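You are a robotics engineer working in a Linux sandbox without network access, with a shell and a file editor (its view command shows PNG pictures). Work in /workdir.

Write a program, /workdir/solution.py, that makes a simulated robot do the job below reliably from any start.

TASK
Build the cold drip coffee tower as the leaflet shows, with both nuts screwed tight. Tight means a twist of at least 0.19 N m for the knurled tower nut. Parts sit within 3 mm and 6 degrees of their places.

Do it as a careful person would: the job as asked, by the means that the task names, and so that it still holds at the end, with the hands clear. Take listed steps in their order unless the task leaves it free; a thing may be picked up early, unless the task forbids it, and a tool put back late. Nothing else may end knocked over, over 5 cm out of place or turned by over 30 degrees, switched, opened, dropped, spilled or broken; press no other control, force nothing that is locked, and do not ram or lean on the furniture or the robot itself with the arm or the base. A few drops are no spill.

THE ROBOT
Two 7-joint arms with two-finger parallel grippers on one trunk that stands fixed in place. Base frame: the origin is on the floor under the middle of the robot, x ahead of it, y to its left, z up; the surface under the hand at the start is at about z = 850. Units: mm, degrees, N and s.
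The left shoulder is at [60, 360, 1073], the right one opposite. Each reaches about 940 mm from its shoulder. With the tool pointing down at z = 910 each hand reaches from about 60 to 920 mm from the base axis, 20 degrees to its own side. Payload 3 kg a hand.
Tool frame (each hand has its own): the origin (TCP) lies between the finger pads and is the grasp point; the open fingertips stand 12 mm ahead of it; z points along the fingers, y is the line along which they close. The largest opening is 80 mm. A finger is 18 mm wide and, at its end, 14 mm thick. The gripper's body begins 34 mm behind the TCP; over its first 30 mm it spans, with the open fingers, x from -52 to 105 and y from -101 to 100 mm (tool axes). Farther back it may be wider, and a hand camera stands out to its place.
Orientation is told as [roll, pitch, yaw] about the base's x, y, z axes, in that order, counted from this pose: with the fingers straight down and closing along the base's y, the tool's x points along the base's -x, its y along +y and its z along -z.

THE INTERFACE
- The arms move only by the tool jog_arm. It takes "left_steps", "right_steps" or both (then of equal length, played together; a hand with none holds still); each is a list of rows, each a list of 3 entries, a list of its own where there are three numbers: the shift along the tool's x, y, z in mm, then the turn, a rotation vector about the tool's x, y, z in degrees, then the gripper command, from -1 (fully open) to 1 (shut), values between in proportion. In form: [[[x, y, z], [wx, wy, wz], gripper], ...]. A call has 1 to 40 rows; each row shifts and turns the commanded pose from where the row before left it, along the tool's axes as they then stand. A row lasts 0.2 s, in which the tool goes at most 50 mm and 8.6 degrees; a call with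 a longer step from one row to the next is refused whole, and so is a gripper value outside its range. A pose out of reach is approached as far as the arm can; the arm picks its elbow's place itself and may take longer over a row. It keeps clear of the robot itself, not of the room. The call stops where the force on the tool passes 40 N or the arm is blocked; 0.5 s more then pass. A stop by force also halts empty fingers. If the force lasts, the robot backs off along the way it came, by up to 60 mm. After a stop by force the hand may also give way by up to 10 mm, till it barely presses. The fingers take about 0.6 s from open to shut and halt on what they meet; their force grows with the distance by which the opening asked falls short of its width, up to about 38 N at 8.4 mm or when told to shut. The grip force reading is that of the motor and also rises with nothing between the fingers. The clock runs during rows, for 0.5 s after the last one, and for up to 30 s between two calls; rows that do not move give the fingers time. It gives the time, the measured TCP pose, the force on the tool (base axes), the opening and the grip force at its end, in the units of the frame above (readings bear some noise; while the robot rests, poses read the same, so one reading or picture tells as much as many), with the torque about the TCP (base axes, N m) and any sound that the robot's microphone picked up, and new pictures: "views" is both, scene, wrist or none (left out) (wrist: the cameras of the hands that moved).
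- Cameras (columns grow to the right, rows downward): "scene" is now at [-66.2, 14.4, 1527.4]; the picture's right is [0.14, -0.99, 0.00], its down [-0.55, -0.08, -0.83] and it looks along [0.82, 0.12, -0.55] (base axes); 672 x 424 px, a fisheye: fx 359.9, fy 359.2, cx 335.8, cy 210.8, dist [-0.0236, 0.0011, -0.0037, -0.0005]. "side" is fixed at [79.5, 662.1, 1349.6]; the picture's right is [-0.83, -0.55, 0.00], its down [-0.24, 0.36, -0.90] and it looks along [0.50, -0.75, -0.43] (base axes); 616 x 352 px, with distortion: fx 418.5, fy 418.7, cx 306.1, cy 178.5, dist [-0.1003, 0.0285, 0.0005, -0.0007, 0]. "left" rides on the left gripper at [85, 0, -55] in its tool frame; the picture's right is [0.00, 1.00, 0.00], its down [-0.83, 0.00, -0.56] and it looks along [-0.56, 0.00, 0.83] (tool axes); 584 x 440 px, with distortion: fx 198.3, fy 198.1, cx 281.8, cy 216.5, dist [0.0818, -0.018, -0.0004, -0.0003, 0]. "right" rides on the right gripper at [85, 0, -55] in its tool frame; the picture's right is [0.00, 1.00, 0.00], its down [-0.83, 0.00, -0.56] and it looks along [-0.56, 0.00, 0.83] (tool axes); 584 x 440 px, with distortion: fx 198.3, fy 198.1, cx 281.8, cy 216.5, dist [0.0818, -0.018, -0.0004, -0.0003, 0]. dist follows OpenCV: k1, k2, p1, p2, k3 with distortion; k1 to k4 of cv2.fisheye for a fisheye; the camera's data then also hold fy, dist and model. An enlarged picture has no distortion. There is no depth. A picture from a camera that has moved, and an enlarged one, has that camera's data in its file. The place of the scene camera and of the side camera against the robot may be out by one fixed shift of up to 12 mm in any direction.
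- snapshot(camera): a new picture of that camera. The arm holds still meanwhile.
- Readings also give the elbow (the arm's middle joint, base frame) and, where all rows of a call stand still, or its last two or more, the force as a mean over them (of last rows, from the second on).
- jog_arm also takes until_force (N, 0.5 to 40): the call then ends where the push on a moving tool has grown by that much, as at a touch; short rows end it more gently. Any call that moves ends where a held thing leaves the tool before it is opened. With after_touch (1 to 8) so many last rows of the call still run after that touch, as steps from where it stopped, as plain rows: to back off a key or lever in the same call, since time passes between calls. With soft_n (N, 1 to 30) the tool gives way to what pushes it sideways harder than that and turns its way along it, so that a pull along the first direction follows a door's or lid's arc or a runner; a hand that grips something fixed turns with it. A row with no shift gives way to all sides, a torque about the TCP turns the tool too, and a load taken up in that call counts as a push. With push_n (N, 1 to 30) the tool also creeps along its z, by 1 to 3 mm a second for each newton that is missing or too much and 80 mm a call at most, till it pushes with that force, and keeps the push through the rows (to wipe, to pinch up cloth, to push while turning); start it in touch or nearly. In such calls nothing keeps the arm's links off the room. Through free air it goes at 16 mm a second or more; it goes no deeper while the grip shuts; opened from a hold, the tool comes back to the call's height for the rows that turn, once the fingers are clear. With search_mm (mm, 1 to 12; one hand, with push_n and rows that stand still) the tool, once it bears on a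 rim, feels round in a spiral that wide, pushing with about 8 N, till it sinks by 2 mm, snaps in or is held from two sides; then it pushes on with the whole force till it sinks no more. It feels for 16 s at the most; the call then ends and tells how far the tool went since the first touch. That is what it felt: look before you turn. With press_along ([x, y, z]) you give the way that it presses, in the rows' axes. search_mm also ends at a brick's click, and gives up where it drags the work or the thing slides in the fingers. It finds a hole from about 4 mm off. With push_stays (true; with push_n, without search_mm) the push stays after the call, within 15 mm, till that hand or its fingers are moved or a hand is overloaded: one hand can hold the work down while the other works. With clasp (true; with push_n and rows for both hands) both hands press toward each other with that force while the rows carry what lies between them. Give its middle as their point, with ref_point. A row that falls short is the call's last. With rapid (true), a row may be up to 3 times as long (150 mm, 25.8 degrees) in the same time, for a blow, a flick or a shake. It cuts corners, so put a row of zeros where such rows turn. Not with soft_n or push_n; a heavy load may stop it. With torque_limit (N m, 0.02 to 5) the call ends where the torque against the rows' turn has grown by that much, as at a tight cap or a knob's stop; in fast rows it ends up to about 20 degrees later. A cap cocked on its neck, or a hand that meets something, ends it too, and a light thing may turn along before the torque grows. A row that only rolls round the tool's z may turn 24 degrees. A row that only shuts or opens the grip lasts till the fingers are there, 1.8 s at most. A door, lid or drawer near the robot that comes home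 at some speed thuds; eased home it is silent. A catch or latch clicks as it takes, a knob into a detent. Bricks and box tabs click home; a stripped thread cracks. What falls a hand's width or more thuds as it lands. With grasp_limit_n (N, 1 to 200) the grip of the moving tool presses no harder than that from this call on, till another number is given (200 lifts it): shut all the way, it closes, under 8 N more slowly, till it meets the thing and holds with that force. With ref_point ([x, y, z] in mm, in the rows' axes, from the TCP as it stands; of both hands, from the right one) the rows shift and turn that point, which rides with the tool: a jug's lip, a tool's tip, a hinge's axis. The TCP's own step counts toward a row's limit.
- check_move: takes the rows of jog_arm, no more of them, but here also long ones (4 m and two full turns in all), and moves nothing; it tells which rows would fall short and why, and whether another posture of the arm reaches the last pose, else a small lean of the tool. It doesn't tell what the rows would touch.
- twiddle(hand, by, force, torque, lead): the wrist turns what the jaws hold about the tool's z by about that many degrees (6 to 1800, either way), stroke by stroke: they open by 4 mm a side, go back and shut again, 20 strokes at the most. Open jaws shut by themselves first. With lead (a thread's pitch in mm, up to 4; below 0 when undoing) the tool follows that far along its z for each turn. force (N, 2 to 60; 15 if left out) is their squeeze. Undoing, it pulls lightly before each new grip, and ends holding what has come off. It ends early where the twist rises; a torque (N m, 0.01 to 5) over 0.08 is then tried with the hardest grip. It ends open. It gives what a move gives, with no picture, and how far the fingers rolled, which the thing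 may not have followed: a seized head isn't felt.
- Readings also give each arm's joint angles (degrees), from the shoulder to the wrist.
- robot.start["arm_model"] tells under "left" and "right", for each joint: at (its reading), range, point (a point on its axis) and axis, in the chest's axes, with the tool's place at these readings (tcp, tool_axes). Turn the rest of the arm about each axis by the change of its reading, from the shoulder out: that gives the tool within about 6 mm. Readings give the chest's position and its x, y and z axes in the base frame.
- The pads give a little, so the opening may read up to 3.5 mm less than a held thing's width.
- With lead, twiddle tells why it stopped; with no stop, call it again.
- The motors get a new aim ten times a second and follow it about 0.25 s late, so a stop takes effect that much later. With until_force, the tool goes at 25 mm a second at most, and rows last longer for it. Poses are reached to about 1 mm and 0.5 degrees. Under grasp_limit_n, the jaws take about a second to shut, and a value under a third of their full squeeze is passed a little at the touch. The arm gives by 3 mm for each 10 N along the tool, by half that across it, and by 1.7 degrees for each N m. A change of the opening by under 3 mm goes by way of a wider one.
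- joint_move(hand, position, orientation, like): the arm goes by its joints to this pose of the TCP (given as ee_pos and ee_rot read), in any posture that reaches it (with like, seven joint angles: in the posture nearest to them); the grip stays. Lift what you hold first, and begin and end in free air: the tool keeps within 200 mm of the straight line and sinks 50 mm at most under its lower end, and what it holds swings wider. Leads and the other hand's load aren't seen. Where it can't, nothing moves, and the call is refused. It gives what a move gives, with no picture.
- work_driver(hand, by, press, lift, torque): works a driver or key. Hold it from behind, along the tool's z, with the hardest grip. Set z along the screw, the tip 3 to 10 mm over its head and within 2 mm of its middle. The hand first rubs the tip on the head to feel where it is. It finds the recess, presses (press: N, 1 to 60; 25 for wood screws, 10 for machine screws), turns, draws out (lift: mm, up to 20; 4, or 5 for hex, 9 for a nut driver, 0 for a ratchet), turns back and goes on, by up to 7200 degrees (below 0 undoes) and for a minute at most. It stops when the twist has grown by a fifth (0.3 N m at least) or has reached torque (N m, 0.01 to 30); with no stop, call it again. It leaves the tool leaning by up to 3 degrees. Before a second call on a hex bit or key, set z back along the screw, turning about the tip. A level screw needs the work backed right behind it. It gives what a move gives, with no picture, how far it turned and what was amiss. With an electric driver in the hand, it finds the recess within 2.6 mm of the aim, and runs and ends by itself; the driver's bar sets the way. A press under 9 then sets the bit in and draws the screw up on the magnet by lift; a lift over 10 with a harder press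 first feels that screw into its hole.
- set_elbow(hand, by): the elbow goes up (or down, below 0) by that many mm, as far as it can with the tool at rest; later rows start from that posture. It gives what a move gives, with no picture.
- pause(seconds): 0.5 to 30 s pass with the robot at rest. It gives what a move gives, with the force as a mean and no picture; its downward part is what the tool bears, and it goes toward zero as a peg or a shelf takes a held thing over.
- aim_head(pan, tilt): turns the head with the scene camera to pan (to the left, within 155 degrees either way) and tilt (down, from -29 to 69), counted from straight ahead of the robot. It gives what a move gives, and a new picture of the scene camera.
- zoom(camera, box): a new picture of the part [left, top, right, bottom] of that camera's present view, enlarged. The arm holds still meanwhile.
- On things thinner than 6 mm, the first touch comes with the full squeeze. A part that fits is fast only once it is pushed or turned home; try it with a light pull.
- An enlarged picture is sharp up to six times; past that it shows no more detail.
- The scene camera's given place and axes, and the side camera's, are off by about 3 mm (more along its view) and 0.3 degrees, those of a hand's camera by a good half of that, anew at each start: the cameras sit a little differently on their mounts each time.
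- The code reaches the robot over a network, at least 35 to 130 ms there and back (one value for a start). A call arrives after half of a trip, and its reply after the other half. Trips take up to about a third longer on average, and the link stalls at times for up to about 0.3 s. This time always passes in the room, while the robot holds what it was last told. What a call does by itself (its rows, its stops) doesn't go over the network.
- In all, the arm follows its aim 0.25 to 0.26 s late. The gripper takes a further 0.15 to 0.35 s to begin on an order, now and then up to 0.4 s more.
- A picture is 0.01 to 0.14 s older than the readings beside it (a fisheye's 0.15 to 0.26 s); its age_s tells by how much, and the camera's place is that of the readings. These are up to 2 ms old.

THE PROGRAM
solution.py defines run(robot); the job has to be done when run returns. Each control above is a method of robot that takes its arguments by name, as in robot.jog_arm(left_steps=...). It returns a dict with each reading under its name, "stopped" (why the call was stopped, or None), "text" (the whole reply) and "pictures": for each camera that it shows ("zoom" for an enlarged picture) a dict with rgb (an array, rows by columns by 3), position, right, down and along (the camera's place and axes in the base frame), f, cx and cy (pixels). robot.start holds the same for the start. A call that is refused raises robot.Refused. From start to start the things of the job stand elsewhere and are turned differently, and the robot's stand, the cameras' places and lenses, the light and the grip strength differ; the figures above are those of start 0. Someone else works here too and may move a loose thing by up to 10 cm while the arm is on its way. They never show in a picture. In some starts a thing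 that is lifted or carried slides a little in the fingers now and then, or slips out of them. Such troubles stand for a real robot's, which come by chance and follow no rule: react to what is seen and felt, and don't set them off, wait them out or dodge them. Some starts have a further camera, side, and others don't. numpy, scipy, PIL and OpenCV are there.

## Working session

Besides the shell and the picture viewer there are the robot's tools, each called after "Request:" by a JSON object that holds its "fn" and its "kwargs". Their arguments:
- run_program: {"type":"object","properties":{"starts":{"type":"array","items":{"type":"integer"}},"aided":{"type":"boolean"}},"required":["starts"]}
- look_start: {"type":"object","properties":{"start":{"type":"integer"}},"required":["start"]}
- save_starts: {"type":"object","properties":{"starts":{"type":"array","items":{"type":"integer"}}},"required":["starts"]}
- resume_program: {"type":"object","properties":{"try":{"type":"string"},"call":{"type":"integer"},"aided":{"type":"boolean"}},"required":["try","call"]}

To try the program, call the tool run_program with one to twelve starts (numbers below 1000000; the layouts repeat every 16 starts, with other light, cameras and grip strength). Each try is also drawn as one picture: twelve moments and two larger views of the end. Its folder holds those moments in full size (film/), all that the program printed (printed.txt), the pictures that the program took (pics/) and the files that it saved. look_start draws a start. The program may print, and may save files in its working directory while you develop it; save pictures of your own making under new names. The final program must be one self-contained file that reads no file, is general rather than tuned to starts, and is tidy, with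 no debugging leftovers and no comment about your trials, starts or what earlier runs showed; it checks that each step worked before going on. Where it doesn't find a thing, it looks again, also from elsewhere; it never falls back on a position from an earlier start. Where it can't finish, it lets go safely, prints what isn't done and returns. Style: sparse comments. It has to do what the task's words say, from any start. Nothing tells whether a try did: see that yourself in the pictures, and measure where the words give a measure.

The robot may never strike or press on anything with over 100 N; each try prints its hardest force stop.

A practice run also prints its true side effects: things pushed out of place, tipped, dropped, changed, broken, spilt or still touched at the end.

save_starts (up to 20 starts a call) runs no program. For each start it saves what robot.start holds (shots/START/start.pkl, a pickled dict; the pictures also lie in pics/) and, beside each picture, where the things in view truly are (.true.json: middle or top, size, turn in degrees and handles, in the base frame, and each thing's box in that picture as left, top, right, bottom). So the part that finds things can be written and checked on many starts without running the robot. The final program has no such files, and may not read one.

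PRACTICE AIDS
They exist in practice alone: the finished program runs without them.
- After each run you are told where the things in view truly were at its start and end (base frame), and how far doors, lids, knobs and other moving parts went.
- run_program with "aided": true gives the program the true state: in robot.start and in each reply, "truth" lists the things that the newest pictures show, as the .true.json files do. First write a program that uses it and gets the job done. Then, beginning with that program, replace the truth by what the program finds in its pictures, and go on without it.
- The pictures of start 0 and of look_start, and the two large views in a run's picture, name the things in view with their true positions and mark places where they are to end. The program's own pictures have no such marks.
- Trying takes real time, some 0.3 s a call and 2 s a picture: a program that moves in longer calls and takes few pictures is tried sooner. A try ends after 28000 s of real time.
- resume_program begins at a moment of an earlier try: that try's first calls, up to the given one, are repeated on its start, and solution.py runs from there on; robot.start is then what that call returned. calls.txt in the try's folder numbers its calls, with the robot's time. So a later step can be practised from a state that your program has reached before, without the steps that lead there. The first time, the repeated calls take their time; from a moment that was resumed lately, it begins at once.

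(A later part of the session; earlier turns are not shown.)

Request:
{"fn": "run_program", "kwargs": {"starts": [97,99,100,102,105,106,107,109,104,103], "aided": false}}

```text
start 97: the program ran to its end; ended at 1198 s after 708 calls; force stops 0; side effects: none; picture: runs/028_start97/film.png
truly, at the start (base frame, mm): tower base middle [627.0, 26.0, 979.0], turned 4.0 degrees; glass carafe middle [747.0, -223.0, 886.0], turned -150.0 degrees; carafe funnel middle [418.0, -57.0, 858.0], turned 19.0 degrees; brass column middle [645.0, 290.0, 908.0], turned -90.0 degrees; brass column middle [645.0, 240.0, 908.0], turned -90.0 degrees; brass column middle [645.0, 190.0, 908.0], turned -90.0 degrees; brass column middle [645.0, 140.0, 908.0], turned -90.0 degrees; dark shelf middle [565.0, 215.0, 873.0], turned -90.0 degrees; pale shelf middle [475.0, 215.0, 873.0], turned -90.0 degrees; grounds glass middle [473.0, -324.0, 894.0], turned -167.0 degrees; filter disc middle [740.0, -99.0, 874.0], turned -155.0 degrees; drip spreader middle [418.0, 38.0, 858.0], turned 6.0 degrees; drip valve middle [398.0, -189.0, 882.0], turned 39.0 degrees; tank bung middle [568.0, 359.0, 856.0], turned 97.0 degrees; water tank middle [639.0, -85.0, 896.0], turned 61.0 degrees; tank lid middle [648.0, -361.0, 870.0], turned -145.0 degrees
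truly, at the end (base frame, mm): tower base middle [628.0, 26.0, 979.0], turned 4.0 degrees; glass carafe middle [628.0, 26.0, 910.0], turned -149.0 degrees; carafe funnel middle [627.0, 25.0, 947.0], turned 67.0 degrees; brass column middle [690.0, 30.0, 924.0], turned -96.0 degrees; brass column middle [566.0, 22.0, 924.0], turned -71.0 degrees; brass column middle [690.0, 30.0, 1034.0], turned -86.0 degrees; brass column middle [566.0, 22.0, 1034.0], turned -101.0 degrees; dark shelf middle [628.0, 26.0, 979.0], turned -176.0 degrees; pale shelf middle [628.0, 26.0, 1089.0], turned -177.0 degrees; grounds glass middle [627.0, 26.0, 1010.0], turned -133.0 degrees; filter disc middle [627.0, 25.0, 1012.0], turned -151.0 degrees; drip spreader middle [628.0, 26.0, 1047.0], turned 9.0 degrees; drip valve middle [628.0, 19.0, 1094.0], turned 4.0 degrees; tank bung middle [627.0, 27.0, 1110.0], turned 76.0 degrees; water tank middle [627.0, 27.0, 1150.0], turned 65.0 degrees; tank lid middle [627.0, 26.0, 1202.0], turned -95.0 degrees
the bung slipped out of the fingers; trying again
built 17 calls 708 t 1198 pics 205 cpu 82 real 1856 mem ['513', '254']

start 99: the program ran to its end; ended at 1263 s after 738 calls; force stops 0; side effects: none; picture: runs/028_start99/film.png
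truly, at the start (base frame, mm): tower base middle [620.0, -63.0, 979.0], turned -1.0 degrees; glass carafe middle [774.0, -4.0, 886.0], turned -17.0 degrees; carafe funnel middle [809.0, -114.0, 858.0], turned -121.0 degrees; brass column middle [745.0, 240.0, 908.0], turned -90.0 degrees; brass column middle [745.0, 190.0, 908.0], turned -90.0 degrees; brass column middle [745.0, 140.0, 908.0], turned -90.0 degrees; brass column middle [745.0, 90.0, 908.0], turned -90.0 degrees; dark shelf middle [665.0, 165.0, 873.0], turned -90.0 degrees; pale shelf middle [575.0, 165.0, 873.0], turned -90.0 degrees; grounds glass middle [664.0, -334.0, 894.0], turned 61.0 degrees; filter disc middle [577.0, -345.0, 882.0], turned 88.0 degrees; drip spreader middle [595.0, -174.0, 863.0], turned 0.0 degrees; drip valve middle [465.0, -278.0, 875.0], turned -123.0 degrees; tank bung middle [520.0, 299.0, 856.0], turned -153.0 degrees; water tank middle [858.0, -287.0, 896.0], turned -176.0 degrees; tank lid middle [637.0, -431.0, 864.0], turned 164.0 degrees
truly, at the end (base frame, mm): tower base middle [620.0, -63.0, 979.0], turned -2.0 degrees; glass carafe middle [620.0, -63.0, 910.0], turned -19.0 degrees; carafe funnel middle [621.0, -63.0, 947.0], turned 31.0 degrees; brass column middle [682.0, -64.0, 924.0], turned -92.0 degrees; brass column middle [558.0, -61.0, 924.0], turned -73.0 degrees; brass column middle [558.0, -61.0, 1034.0], turned -106.0 degrees; brass column middle [682.0, -64.0, 1034.0], turned -92.0 degrees; dark shelf middle [620.0, -63.0, 979.0], turned 178.0 degrees; pale shelf middle [620.0, -62.0, 1089.0], turned 178.0 degrees; grounds glass middle [620.0, -63.0, 1010.0], turned 75.0 degrees; filter disc middle [619.0, -63.0, 1012.0], turned 115.0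 degrees; drip spreader middle [619.0, -63.0, 1047.0], turned -31.0 degrees; drip valve middle [619.0, -70.0, 1094.0], turned -2.0 degrees; tank bung middle [620.0, -63.0, 1110.0], turned 174.0 degrees; water tank middle [620.0, -62.0, 1150.0], turned -148.0 degrees; tank lid middle [620.0, -63.0, 1202.0], turned -168.0 degrees
the pale shelf slipped out of the fingers; trying again
built 17 calls 738 t 1263 pics 209 cpu 96 real 1910 mem ['507', '228']

start 100: the program ran to its end; ended at 1177 s after 782 calls; force stops 0; side effects: none; picture: runs/028_start100/film.png
truly, at the start (base frame, mm): tower base middle [513.0, 20.0, 979.0], turned 99.0 degrees; glass carafe middle [678.0, 102.0, 886.0], turned 89.0 degrees; carafe funnel middle [355.0, -8.0, 858.0], turned -153.0 degrees; brass column middle [645.0, 340.0, 908.0], turned -90.0 degrees; brass column middle [645.0, 290.0, 908.0], turned -90.0 degrees; brass column middle [645.0, 240.0, 908.0], turned -90.0 degrees; brass column middle [645.0, 190.0, 908.0], turned -90.0 degrees; dark shelf middle [565.0, 265.0, 873.0], turned -90.0 degrees; pale shelf middle [475.0, 265.0, 873.0], turned -90.0 degrees; grounds glass middle [448.0, -186.0, 894.0], turned -155.0 degrees; filter disc middle [402.0, -284.0, 882.0], turned 119.0 degrees; drip spreader middle [699.0, -21.0, 858.0], turned -159.0 degrees; drip valve middle [398.0, -99.0, 882.0], turned 90.0 degrees; tank bung middle [458.0, 477.0, 856.0], turned 147.0 degrees; water tank middle [768.0, -210.0, 896.0], turned 63.0 degrees; tank lid middle [640.0, -330.0, 864.0], turned 12.0 degrees
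truly, at the end (base frame, mm): tower base middle [513.0, 20.0, 979.0], turned 99.0 degrees; glass carafe middle [513.0, 20.0, 910.0], turned 53.0 degrees; carafe funnel middle [513.0, 20.0, 947.0], turned -159.0 degrees; brass column middle [503.0, 80.0, 924.0], turned 175.0 degrees; brass column middle [522.0, -42.0, 924.0], turned -171.0 degrees; brass column middle [503.0, 81.0, 1034.0], turned -112.0 degrees; brass column middle [522.0, -42.0, 1034.0], turned -111.0 degrees; dark shelf middle [512.0, 20.0, 979.0], turned -81.0 degrees; pale shelf middle [512.0, 20.0, 1089.0], turned -81.0 degrees; grounds glass middle [513.0, 19.0, 1010.0], turned -116.0 degrees; filter disc middle [512.0, 19.0, 1012.0], turned 173.0 degrees; drip spreader middle [513.0, 19.0, 1047.0], turned -75.0 degrees; drip valve middle [520.0, 21.0, 1094.0], turned 99.0 degrees; tank bung middle [513.0, 19.0, 1110.0], turned 95.0 degrees; water tank middle [513.0, 19.0, 1150.0], turned 87.0 degrees; tank lid middle [512.0, 19.0, 1202.0], turned 51.0 degrees
built 17 calls 782 t 1177 pics 204 cpu 74 real 1888 mem ['509', '224']

start 102: the program ran to its end; ended at 1210 s after 715 calls; force stops 0; side effects: none; picture: runs/028_start102/film.png
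truly, at the start (base frame, mm): tower base middle [648.0, -10.0, 979.0], turned -178.0 degrees; glass carafe middle [847.0, 114.0, 886.0], turned 85.0 degrees; carafe funnel middle [705.0, -182.0, 866.0], turned -55.0 degrees; brass column middle [743.0, 285.0, 908.0], turned -92.0 degrees; brass column middle [741.0, 235.0, 908.0], turned -92.0 degrees; brass column middle [740.0, 185.0, 908.0], turned -92.0 degrees; brass column middle [738.0, 135.0, 908.0], turned -92.0 degrees; dark shelf middle [661.0, 213.0, 873.0], turned -92.0 degrees; pale shelf middle [571.0, 216.0, 873.0], turned -92.0 degrees; grounds glass middle [704.0, -307.0, 894.0], turned 112.0 degrees; filter disc middle [828.0, -85.0, 874.0], turned -29.0 degrees; drip spreader middle [586.0, -115.0, 862.0], turned 100.0 degrees; drip valve middle [477.0, -329.0, 869.0], turned 80.0 degrees; tank bung middle [482.0, -52.0, 856.0], turned -89.0 degrees; water tank middle [859.0, -314.0, 896.0], turned 45.0 degrees; tank lid middle [588.0, -205.0, 871.0], turned 31.0 degrees
truly, at the end (base frame, mm): tower base middle [648.0, -8.0, 979.0], turned -177.0 degrees; glass carafe middle [649.0, -7.0, 910.0], turned 29.0 degrees; carafe funnel middle [649.0, -6.0, 947.0], turned 9.0 degrees; brass column middle [587.0, -11.0, 924.0], turned -175.0 degrees; brass column middle [710.0, -3.0, 924.0], turned -83.0 degrees; brass column middle [587.0, -12.0, 1034.0], turned -106.0 degrees; brass column middle [710.0, -4.0, 1034.0], turned -90.0 degrees; dark shelf middle [649.0, -7.0, 979.0], turned -177.0 degrees; pale shelf middle [648.0, -8.0, 1089.0], turned -177.0 degrees; grounds glass middle [649.0, -8.0, 1010.0], turned 130.0 degrees; filter disc middle [649.0, -7.0, 1012.0], turned -56.0 degrees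; drip spreader middle [649.0, -8.0, 1047.0], turned 73.0 degrees; drip valve middle [648.0, 0.0, 1094.0], turned -178.0 degrees; tank bung middle [648.0, -8.0, 1110.0], turned -101.0 degrees; water tank middle [648.0, -9.0, 1150.0], turned 79.0 degrees; tank lid middle [648.0, -8.0, 1202.0], turned 46.0 degrees
built 17 calls 714 t 1210 pics 203 cpu 90 real 1851 mem ['501', '234']

start 105: the program ran to its end; ended at 1210 s after 703 calls; force stops 0; side effects: none; picture: runs/028_start105/film.png
truly, at the start (base frame, mm): tower base middle [619.0, -17.0, 979.0], turned -95.0 degrees; glass carafe middle [809.0, -16.0, 886.0], turned 44.0 degrees; carafe funnel middle [556.0, -178.0, 866.0], turned 139.0 degrees; brass column middle [745.0, 290.0, 908.0], turned -90.0 degrees; brass column middle [745.0, 240.0, 908.0], turned -90.0 degrees; brass column middle [745.0, 190.0, 908.0], turned -90.0 degrees; brass column middle [745.0, 140.0, 908.0], turned -90.0 degrees; dark shelf middle [665.0, 215.0, 873.0], turned -90.0 degrees; pale shelf middle [575.0, 215.0, 873.0], turned -90.0 degrees; grounds glass middle [919.0, -221.0, 886.0], turned -5.0 degrees; filter disc middle [507.0, -4.0, 874.0], turned 87.0 degrees; drip spreader middle [556.0, -350.0, 866.0], turned 103.0 degrees; drip valve middle [680.0, -352.0, 868.0], turned -127.0 degrees; tank bung middle [749.0, 68.0, 856.0], turned -124.0 degrees; water tank middle [860.0, -135.0, 896.0], turned 94.0 degrees; tank lid middle [733.0, -188.0, 871.0], turned 151.0 degrees
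truly, at the end (base frame, mm): tower base middle [619.0, -17.0, 979.0], turned -95.0 degrees; glass carafe middle [618.0, -17.0, 910.0], turned 71.0 degrees; carafe funnel middle [619.0, -17.0, 947.0], turned 158.0 degrees; brass column middle [624.0, 45.0, 924.0], turned -155.0 degrees; brass column middle [613.0, -78.0, 1034.0], turned -125.0 degrees; brass column middle [613.0, -79.0, 924.0], turned -35.0 degrees; brass column middle [624.0, 45.0, 1034.0], turned -114.0 degrees; dark shelf middle [619.0, -17.0, 979.0], turned -95.0 degrees; pale shelf middle [619.0, -17.0, 1089.0], turned -95.0 degrees; grounds glass middle [620.0, -17.0, 1010.0], turned -58.0 degrees; filter disc middle [621.0, -17.0, 1012.0], turned 66.0 degrees; drip spreader middle [620.0, -17.0, 1047.0], turned 5.0 degrees; drip valve middle [612.0, -16.0, 1094.0], turned -95.0 degrees; tank bung middle [620.0, -16.0, 1110.0], turned -143.0 degrees; water tank middle [620.0, -16.0, 1150.0], turned 104.0 degrees; tank lid middle [620.0, -16.0, 1202.0], turned 147.0 degrees
built 17 calls 703 t 1210 pics 199 cpu 99 real 1940 mem ['487', '234']

start 106: the program ran to its end; ended at 1013 s after 393 calls; force stops 0; side effects: none; picture: runs/028_start106/film.png
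truly, at the start (base frame, mm): tower base middle [643.0, 27.0, 979.0], turned -98.0 degrees; glass carafe middle [789.0, 63.0, 886.0], turned -114.0 degrees; carafe funnel middle [797.0, -27.0, 858.0], turned -95.0 degrees; brass column middle [745.0, 340.0, 908.0], turned -90.0 degrees; brass column middle [745.0, 290.0, 908.0], turned -90.0 degrees; brass column middle [745.0, 240.0, 908.0], turned -90.0 degrees; brass column middle [745.0, 190.0, 908.0], turned -90.0 degrees; dark shelf middle [665.0, 265.0, 873.0], turned -90.0 degrees; pale shelf middle [575.0, 265.0, 873.0], turned -90.0 degrees; grounds glass middle [910.0, -122.0, 886.0], turned -176.0 degrees; filter disc middle [517.0, -286.0, 882.0], turned 150.0 degrees; drip spreader middle [510.0, 57.0, 858.0], turned -127.0 degrees; drip valve middle [516.0, -27.0, 865.0], turned -123.0 degrees; tank bung middle [453.0, 279.0, 856.0], turned 175.0 degrees; water tank middle [710.0, -288.0, 904.0], turned -73.0 degrees; tank lid middle [651.0, -158.0, 871.0], turned -151.0 degrees
truly, at the end (base frame, mm): tower base middle [643.0, 27.0, 979.0], turned -98.0 degrees; glass carafe middle [644.0, 27.0, 910.0], turned -32.0 degrees; carafe funnel middle [644.0, 27.0, 947.0], turned 167.0 degrees; brass column middle [652.0, 88.0, 924.0], turned -142.0 degrees; brass column middle [745.0, 290.0, 908.0], turned -90.0 degrees; brass column middle [634.0, -34.0, 924.0], turned 22.0 degrees; brass column middle [745.0, 190.0, 908.0], turned -90.0 degrees; dark shelf middle [643.0, 27.0, 979.0], turned -98.0 degrees; pale shelf middle [575.0, 265.0, 873.0], turned -90.0 degrees; grounds glass middle [832.0, -32.0, 875.0], turned -142.0 degrees; filter disc middle [517.0, -286.0, 882.0], turned 150.0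 degrees; drip spreader middle [510.0, 57.0, 858.0], turned -127.0 degrees; drip valve middle [516.0, -27.0, 865.0], turned -123.0 degrees; tank bung middle [453.0, 279.0, 856.0], turned 175.0 degrees; water tank middle [710.0, -288.0, 904.0], turned -73.0 degrees; tank lid middle [651.0, -158.0, 871.0], turned -151.0 degrees
the grounds glass cannot be gripped where it was seen; trying again
the grounds glass cannot be gripped where it was seen; trying again
the grounds glass cannot be gripped where it was seen; trying again
the grounds glass cannot be gripped where it was seen; trying again
the grounds glass cannot be gripped where it was seen; trying again
the grounds glass cannot be gripped where it was seen; trying again
the grounds glass cannot be gripped where it was seen; trying again
the grounds glass cannot be gripped where it was seen; trying again
the grounds glass cannot be gripped where it was seen; trying again
the grounds glass cannot be gripped where it was seen; trying again
the grounds glass cannot be gripped where it was seen; trying again
the grounds glass cannot be gripped where it was seen; trying again
the grounds glass cannot be gripped where it was seen; trying again
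STOPPED the grounds glass could not be built in
built 5 calls 393 t 1013 pics 138 cpu 457 real 1426 mem ['505', '248']

start 107: the program ran to its end; ended at 1471 s after 1521 calls; force stops 0; side effects: none; picture: runs/028_start107/film.png
truly, at the start (base frame, mm): tower base middle [653.0, 26.0, 979.0], turned -4.0 degrees; glass carafe middle [510.0, -96.0, 894.0], turned -80.0 degrees; carafe funnel middle [450.0, 26.0, 858.0], turned -150.0 degrees; brass column middle [693.0, 332.0, 908.0], turned -90.0 degrees; brass column middle [693.0, 282.0, 908.0], turned -90.0 degrees; brass column middle [693.0, 232.0, 908.0], turned -90.0 degrees; brass column middle [694.0, 182.0, 908.0], turned -90.0 degrees; dark shelf middle [613.0, 256.0, 873.0], turned -90.0 degrees; pale shelf middle [523.0, 255.0, 873.0], turned -90.0 degrees; grounds glass middle [681.0, -209.0, 894.0], turned -89.0 degrees; filter disc middle [841.0, -75.0, 874.0], turned 142.0 degrees; drip spreader middle [790.0, -318.0, 858.0], turned 104.0 degrees; drip valve middle [449.0, -178.0, 882.0], turned -58.0 degrees; tank bung middle [445.0, 301.0, 864.0], turned -178.0 degrees; water tank middle [833.0, -205.0, 896.0], turned -27.0 degrees; tank lid middle [586.0, -299.0, 871.0], turned 123.0 degrees
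truly, at the end (base frame, mm): tower base middle [653.0, 26.0, 979.0], turned -4.0 degrees; glass carafe middle [654.0, 26.0, 910.0], turned -76.0 degrees; carafe funnel middle [662.0, -132.0, 866.0], turned -89.0 degrees; brass column middle [693.0, 332.0, 908.0], turned -90.0 degrees; brass column middle [693.0, 282.0, 908.0], turned -90.0 degrees; brass column middle [693.0, 232.0, 908.0], turned -90.0 degrees; brass column middle [694.0, 182.0, 908.0], turned -90.0 degrees; dark shelf middle [613.0, 256.0, 873.0], turned -90.0 degrees; pale shelf middle [523.0, 255.0, 873.0], turned -90.0 degrees; grounds glass middle [681.0, -209.0, 894.0], turned -89.0 degrees; filter disc middle [841.0, -75.0, 874.0], turned 142.0 degrees; drip spreader middle [790.0, -318.0, 858.0], turned 104.0 degrees; drip valve middle [449.0, -178.0, 882.0], turned -58.0 degrees; tank bung middle [445.0, 301.0, 864.0], turned -178.0 degrees; water tank middle [833.0, -205.0, 896.0], turned -27.0 degrees; tank lid middle [586.0, -299.0, 871.0], turned 123.0 degrees
the carafe slipped out of the fingers; trying again
the hand met something on its way to the carafe; trying again
the funnel does not go onto its seat; trying again
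the funnel does not go onto its seat; trying again
the funnel does not go onto its seat; trying again
the funnel does not go onto its seat; trying again
the funnel does not go onto its seat; trying again
the funnel does not go onto its seat; trying again
the funnel does not go onto its seat; trying again
the funnel does not go onto its seat; trying again
the funnel does not go onto its seat; trying again
the funnel does not go onto its seat; trying again
the funnel does not go onto its seat; trying again
STOPPED the funnel could not be built in
built 1 calls 1521 t 1471 pics 195 cpu 62 real 2257 mem ['501', '233']

start 109: the program ran to its end; ended at 1121 s after 673 calls; force stops 0; side effects: none; picture: runs/028_start109/film.png
truly, at the start (base frame, mm): tower base middle [630.0, 38.0, 979.0], turned -151.0 degrees; glass carafe middle [369.0, -57.0, 886.0], turned -92.0 degrees; carafe funnel middle [543.0, -213.0, 866.0], turned -173.0 degrees; brass column middle [637.0, 335.0, 908.0], turned -91.0 degrees; brass column middle [636.0, 285.0, 908.0], turned -91.0 degrees; brass column middle [635.0, 235.0, 908.0], turned -91.0 degrees; brass column middle [633.0, 185.0, 908.0], turned -91.0 degrees; dark shelf middle [555.0, 262.0, 873.0], turned -91.0 degrees; pale shelf middle [465.0, 264.0, 873.0], turned -91.0 degrees; grounds glass middle [746.0, -280.0, 886.0], turned 156.0 degrees; filter disc middle [391.0, 68.0, 874.0], turned 127.0 degrees; drip spreader middle [632.0, -99.0, 866.0], turned -3.0 degrees; drip valve middle [462.0, -119.0, 882.0], turned -148.0 degrees; tank bung middle [476.0, -45.0, 856.0], turned 94.0 degrees; water tank middle [713.0, -186.0, 898.0], turned -27.0 degrees; tank lid middle [510.0, -311.0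, 870.0], turned -23.0 degrees
truly, at the end (base frame, mm): tower base middle [629.0, 39.0, 979.0], turned -152.0 degrees; glass carafe middle [629.0, 39.0, 910.0], turned -109.0 degrees; carafe funnel middle [628.0, 39.0, 947.0], turned 170.0 degrees; brass column middle [574.0, 10.0, 924.0], turned -152.0 degrees; brass column middle [684.0, 68.0, 924.0], turned -109.0 degrees; brass column middle [575.0, 10.0, 1034.0], turned -112.0 degrees; brass column middle [684.0, 68.0, 1034.0], turned -97.0 degrees; dark shelf middle [629.0, 39.0, 979.0], turned -152.0 degrees; pale shelf middle [630.0, 39.0, 1089.0], turned -152.0 degrees; grounds glass middle [628.0, 38.0, 1010.0], turned 154.0 degrees; filter disc middle [628.0, 38.0, 1012.0], turned 110.0 degrees; drip spreader middle [629.0, 38.0, 1047.0], turned -20.0 degrees; drip valve middle [626.0, 45.0, 1094.0], turned -152.0 degrees; tank bung middle [630.0, 38.0, 1110.0], turned 107.0 degrees; water tank middle [629.0, 38.0, 1150.0], turned 1.0 degrees; tank lid middle [630.0, 38.0, 1202.0], turned 78.0 degrees
built 17 calls 673 t 1121 pics 195 cpu 75 real 1875 mem ['510', '229']

start 104: the program ran to its end; ended at 1367 s after 818 calls; force stops 0; side effects: none; picture: runs/028_start104/film.png
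truly, at the start (base frame, mm): tower base middle [617.0, 31.0, 979.0], turned -92.0 degrees; glass carafe middle [855.0, -240.0, 886.0], turned -149.0 degrees; carafe funnel middle [716.0, -120.0, 866.0], turned -79.0 degrees; brass column middle [745.0, 340.0, 908.0], turned -90.0 degrees; brass column middle [745.0, 290.0, 908.0], turned -90.0 degrees; brass column middle [745.0, 240.0, 908.0], turned -90.0 degrees; brass column middle [745.0, 190.0, 908.0], turned -90.0 degrees; dark shelf middle [665.0, 265.0, 873.0], turned -90.0 degrees; pale shelf middle [575.0, 265.0, 873.0], turned -90.0 degrees; grounds glass middle [884.0, -151.0, 886.0], turned 117.0 degrees; filter disc middle [765.0, 28.0, 874.0], turned 88.0 degrees; drip spreader middle [596.0, -294.0, 866.0], turned 82.0 degrees; drip valve middle [459.0, -168.0, 868.0], turned -20.0 degrees; tank bung middle [500.0, 453.0, 856.0], turned -144.0 degrees; water tank middle [731.0, -297.0, 904.0], turned 26.0 degrees; tank lid middle [506.0, -19.0, 863.0], turned -67.0 degrees
truly, at the end (base frame, mm): tower base middle [618.0, 31.0, 979.0], turned -92.0 degrees; glass carafe middle [618.0, 30.0, 910.0], turned -150.0 degrees; carafe funnel middle [618.0, 31.0, 947.0], turned -6.0 degrees; brass column middle [620.0, 93.0, 924.0], turned -151.0 degrees; brass column middle [616.0, -31.0, 1034.0], turned -123.0 degrees; brass column middle [616.0, -31.0, 924.0], turned 43.0 degrees; brass column middle [620.0, 93.0, 1034.0], turned -92.0 degrees; dark shelf middle [618.0, 31.0, 979.0], turned -92.0 degrees; pale shelf middle [618.0, 31.0, 1089.0], turned -92.0 degrees; grounds glass middle [618.0, 31.0, 1010.0], turned 85.0 degrees; filter disc middle [618.0, 31.0, 1012.0], turned 71.0 degrees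; drip spreader middle [619.0, 31.0, 1047.0], turned 125.0 degrees; drip valve middle [610.0, 31.0, 1094.0], turned -92.0 degrees; tank bung middle [618.0, 30.0, 1110.0], turned 170.0 degrees; water tank middle [618.0, 31.0, 1150.0], turned 54.0 degrees; tank lid middle [618.0, 30.0, 1202.0], turned -69.0 degrees
built 17 calls 817 t 1366 pics 230 cpu 120 real 1975 mem ['514', '256']

start 103: the program ran to its end; ended at 1156 s after 697 calls; force stops 0; side effects: none; picture: runs/028_start103/film.png
truly, at the start (base frame, mm): tower base middle [612.0, 26.0, 979.0], turned -86.0 degrees; glass carafe middle [868.0, -90.0, 886.0], turned 142.0 degrees; carafe funnel middle [616.0, -154.0, 866.0], turned 61.0 degrees; brass column middle [695.0, 340.0, 908.0], turned -90.0 degrees; brass column middle [695.0, 290.0, 908.0], turned -90.0 degrees; brass column middle [695.0, 240.0, 908.0], turned -90.0 degrees; brass column middle [695.0, 190.0, 908.0], turned -90.0 degrees; dark shelf middle [615.0, 265.0, 873.0], turned -90.0 degrees; pale shelf middle [525.0, 265.0, 873.0], turned -90.0 degrees; grounds glass middle [499.0, 41.0, 886.0], turned 139.0 degrees; filter disc middle [419.0, -13.0, 874.0], turned -147.0 degrees; drip spreader middle [483.0, -195.0, 866.0], turned -135.0 degrees; drip valve middle [527.0, -286.0, 882.0], turned 150.0 degrees; tank bung middle [806.0, 178.0, 856.0], turned -140.0 degrees; water tank middle [705.0, -288.0, 904.0], turned -36.0 degrees; tank lid middle [764.0, -9.0, 863.0], turned -140.0 degrees
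truly, at the end (base frame, mm): tower base middle [613.0, 27.0, 979.0], turned -86.0 degrees; glass carafe middle [612.0, 27.0, 910.0], turned 129.0 degrees; carafe funnel middle [612.0, 27.0, 947.0], turned 35.0 degrees; brass column middle [617.0, -35.0, 1034.0], turned -115.0 degrees; brass column middle [608.0, 89.0, 1034.0], turned -116.0 degrees; brass column middle [617.0, -35.0, 924.0], turned -26.0 degrees; brass column middle [608.0, 88.0, 924.0], turned -85.0 degrees; dark shelf middle [613.0, 27.0, 979.0], turned -86.0 degrees; pale shelf middle [613.0, 27.0, 1089.0], turned -86.0 degrees; grounds glass middle [612.0, 27.0, 1010.0], turned 128.0 degrees; filter disc middle [612.0, 27.0, 1012.0], turned -127.0 degrees; drip spreader middle [612.0, 27.0, 1047.0], turned -123.0 degrees; drip valve middle [605.0, 26.0, 1094.0], turned -86.0 degrees; tank bung middle [613.0, 27.0, 1110.0], turned -136.0 degrees; water tank middle [613.0, 26.0, 1150.0], turned -1.0 degrees; tank lid middle [613.0, 26.0, 1202.0], turned -121.0 degrees
built 17 calls 697 t 1156 pics 195 cpu 81 real 1780 mem ['494', '221']
```

```bash
cd /workdir; ls; tail -30 /tmp/t12a; wc -l src/*
```

```text
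data
dev
keep
pics
runs
shots
solution.py
src
start0
131 33s [564. -25.] car:l45/45c23
132 140s [556. -46.] dar:l20/10c44REST30 dar:l15/15c56REST30 dar:l15/15c71REST30 dar:l15/15c86REST30 dar:l15/15c101REST30 dar:l15/15c116REST30 dar:l15/15c131REST30 dar:l15/15c146REST30 FAIL[711.  58.]
133 47s [649. -75.] car:l45/45c26 fun:r45/45c31 val:r42/29c44REST66
134 38s [634.  35.] val:r4/1c56REST131 val:r26/52c48REST-53
135 29s [488. -92.]
136 32s [600. -52.]
137 32s [660.  57.]
138 30s [648.   6.]
139 32s [615. -23.]
140 54s [669.  23.] spr:( where it was seen) FAIL[780.  36.]
141 34s [633. -53.] val:r41/24c38REST66
142 37s [622.   5.]
143 53s [ 564. -113.] car:r5/5c30REST0 dar:r4/5c34REST0
144 42s [628. -48.] val:r26/52c35REST-53
145 36s [654.   8.]
146 43s [697. -53.] (turn20)
147 27s [639.   7.]
148 39s [ 507. -119.] dar:l20/20c33REST0
149 40s [538.   6.] dar:l19/10c42REST-30
150 37s [477.  -9.] dar:l20/20c34REST0 val:l49/24c43REST66
151 39s [631.  49.]
152 29s [572.   9.]
153 34s [709.  47.] (turn20)
154 35s [601. -20.] fil:l55/55c39
155 30s [482.  -1.] val:r37/29c40REST66
156 35s [675. -89.]
157 33s [482. -52.]
158 35s [653. -40.] fun:l10/10c49REST0
159 41s [699. -72.] dar:l1/0c39REST0
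160 24s [545.  26.]
   112 src/10_geometry.py
   128 src/20_chain.py
   206 src/30_shapes.py
   254 src/40_vision.py
   258 src/45_find.py
   131 src/50_arm.py
   280 src/60_plan.py
   595 src/70_job.py
  1964 total
```

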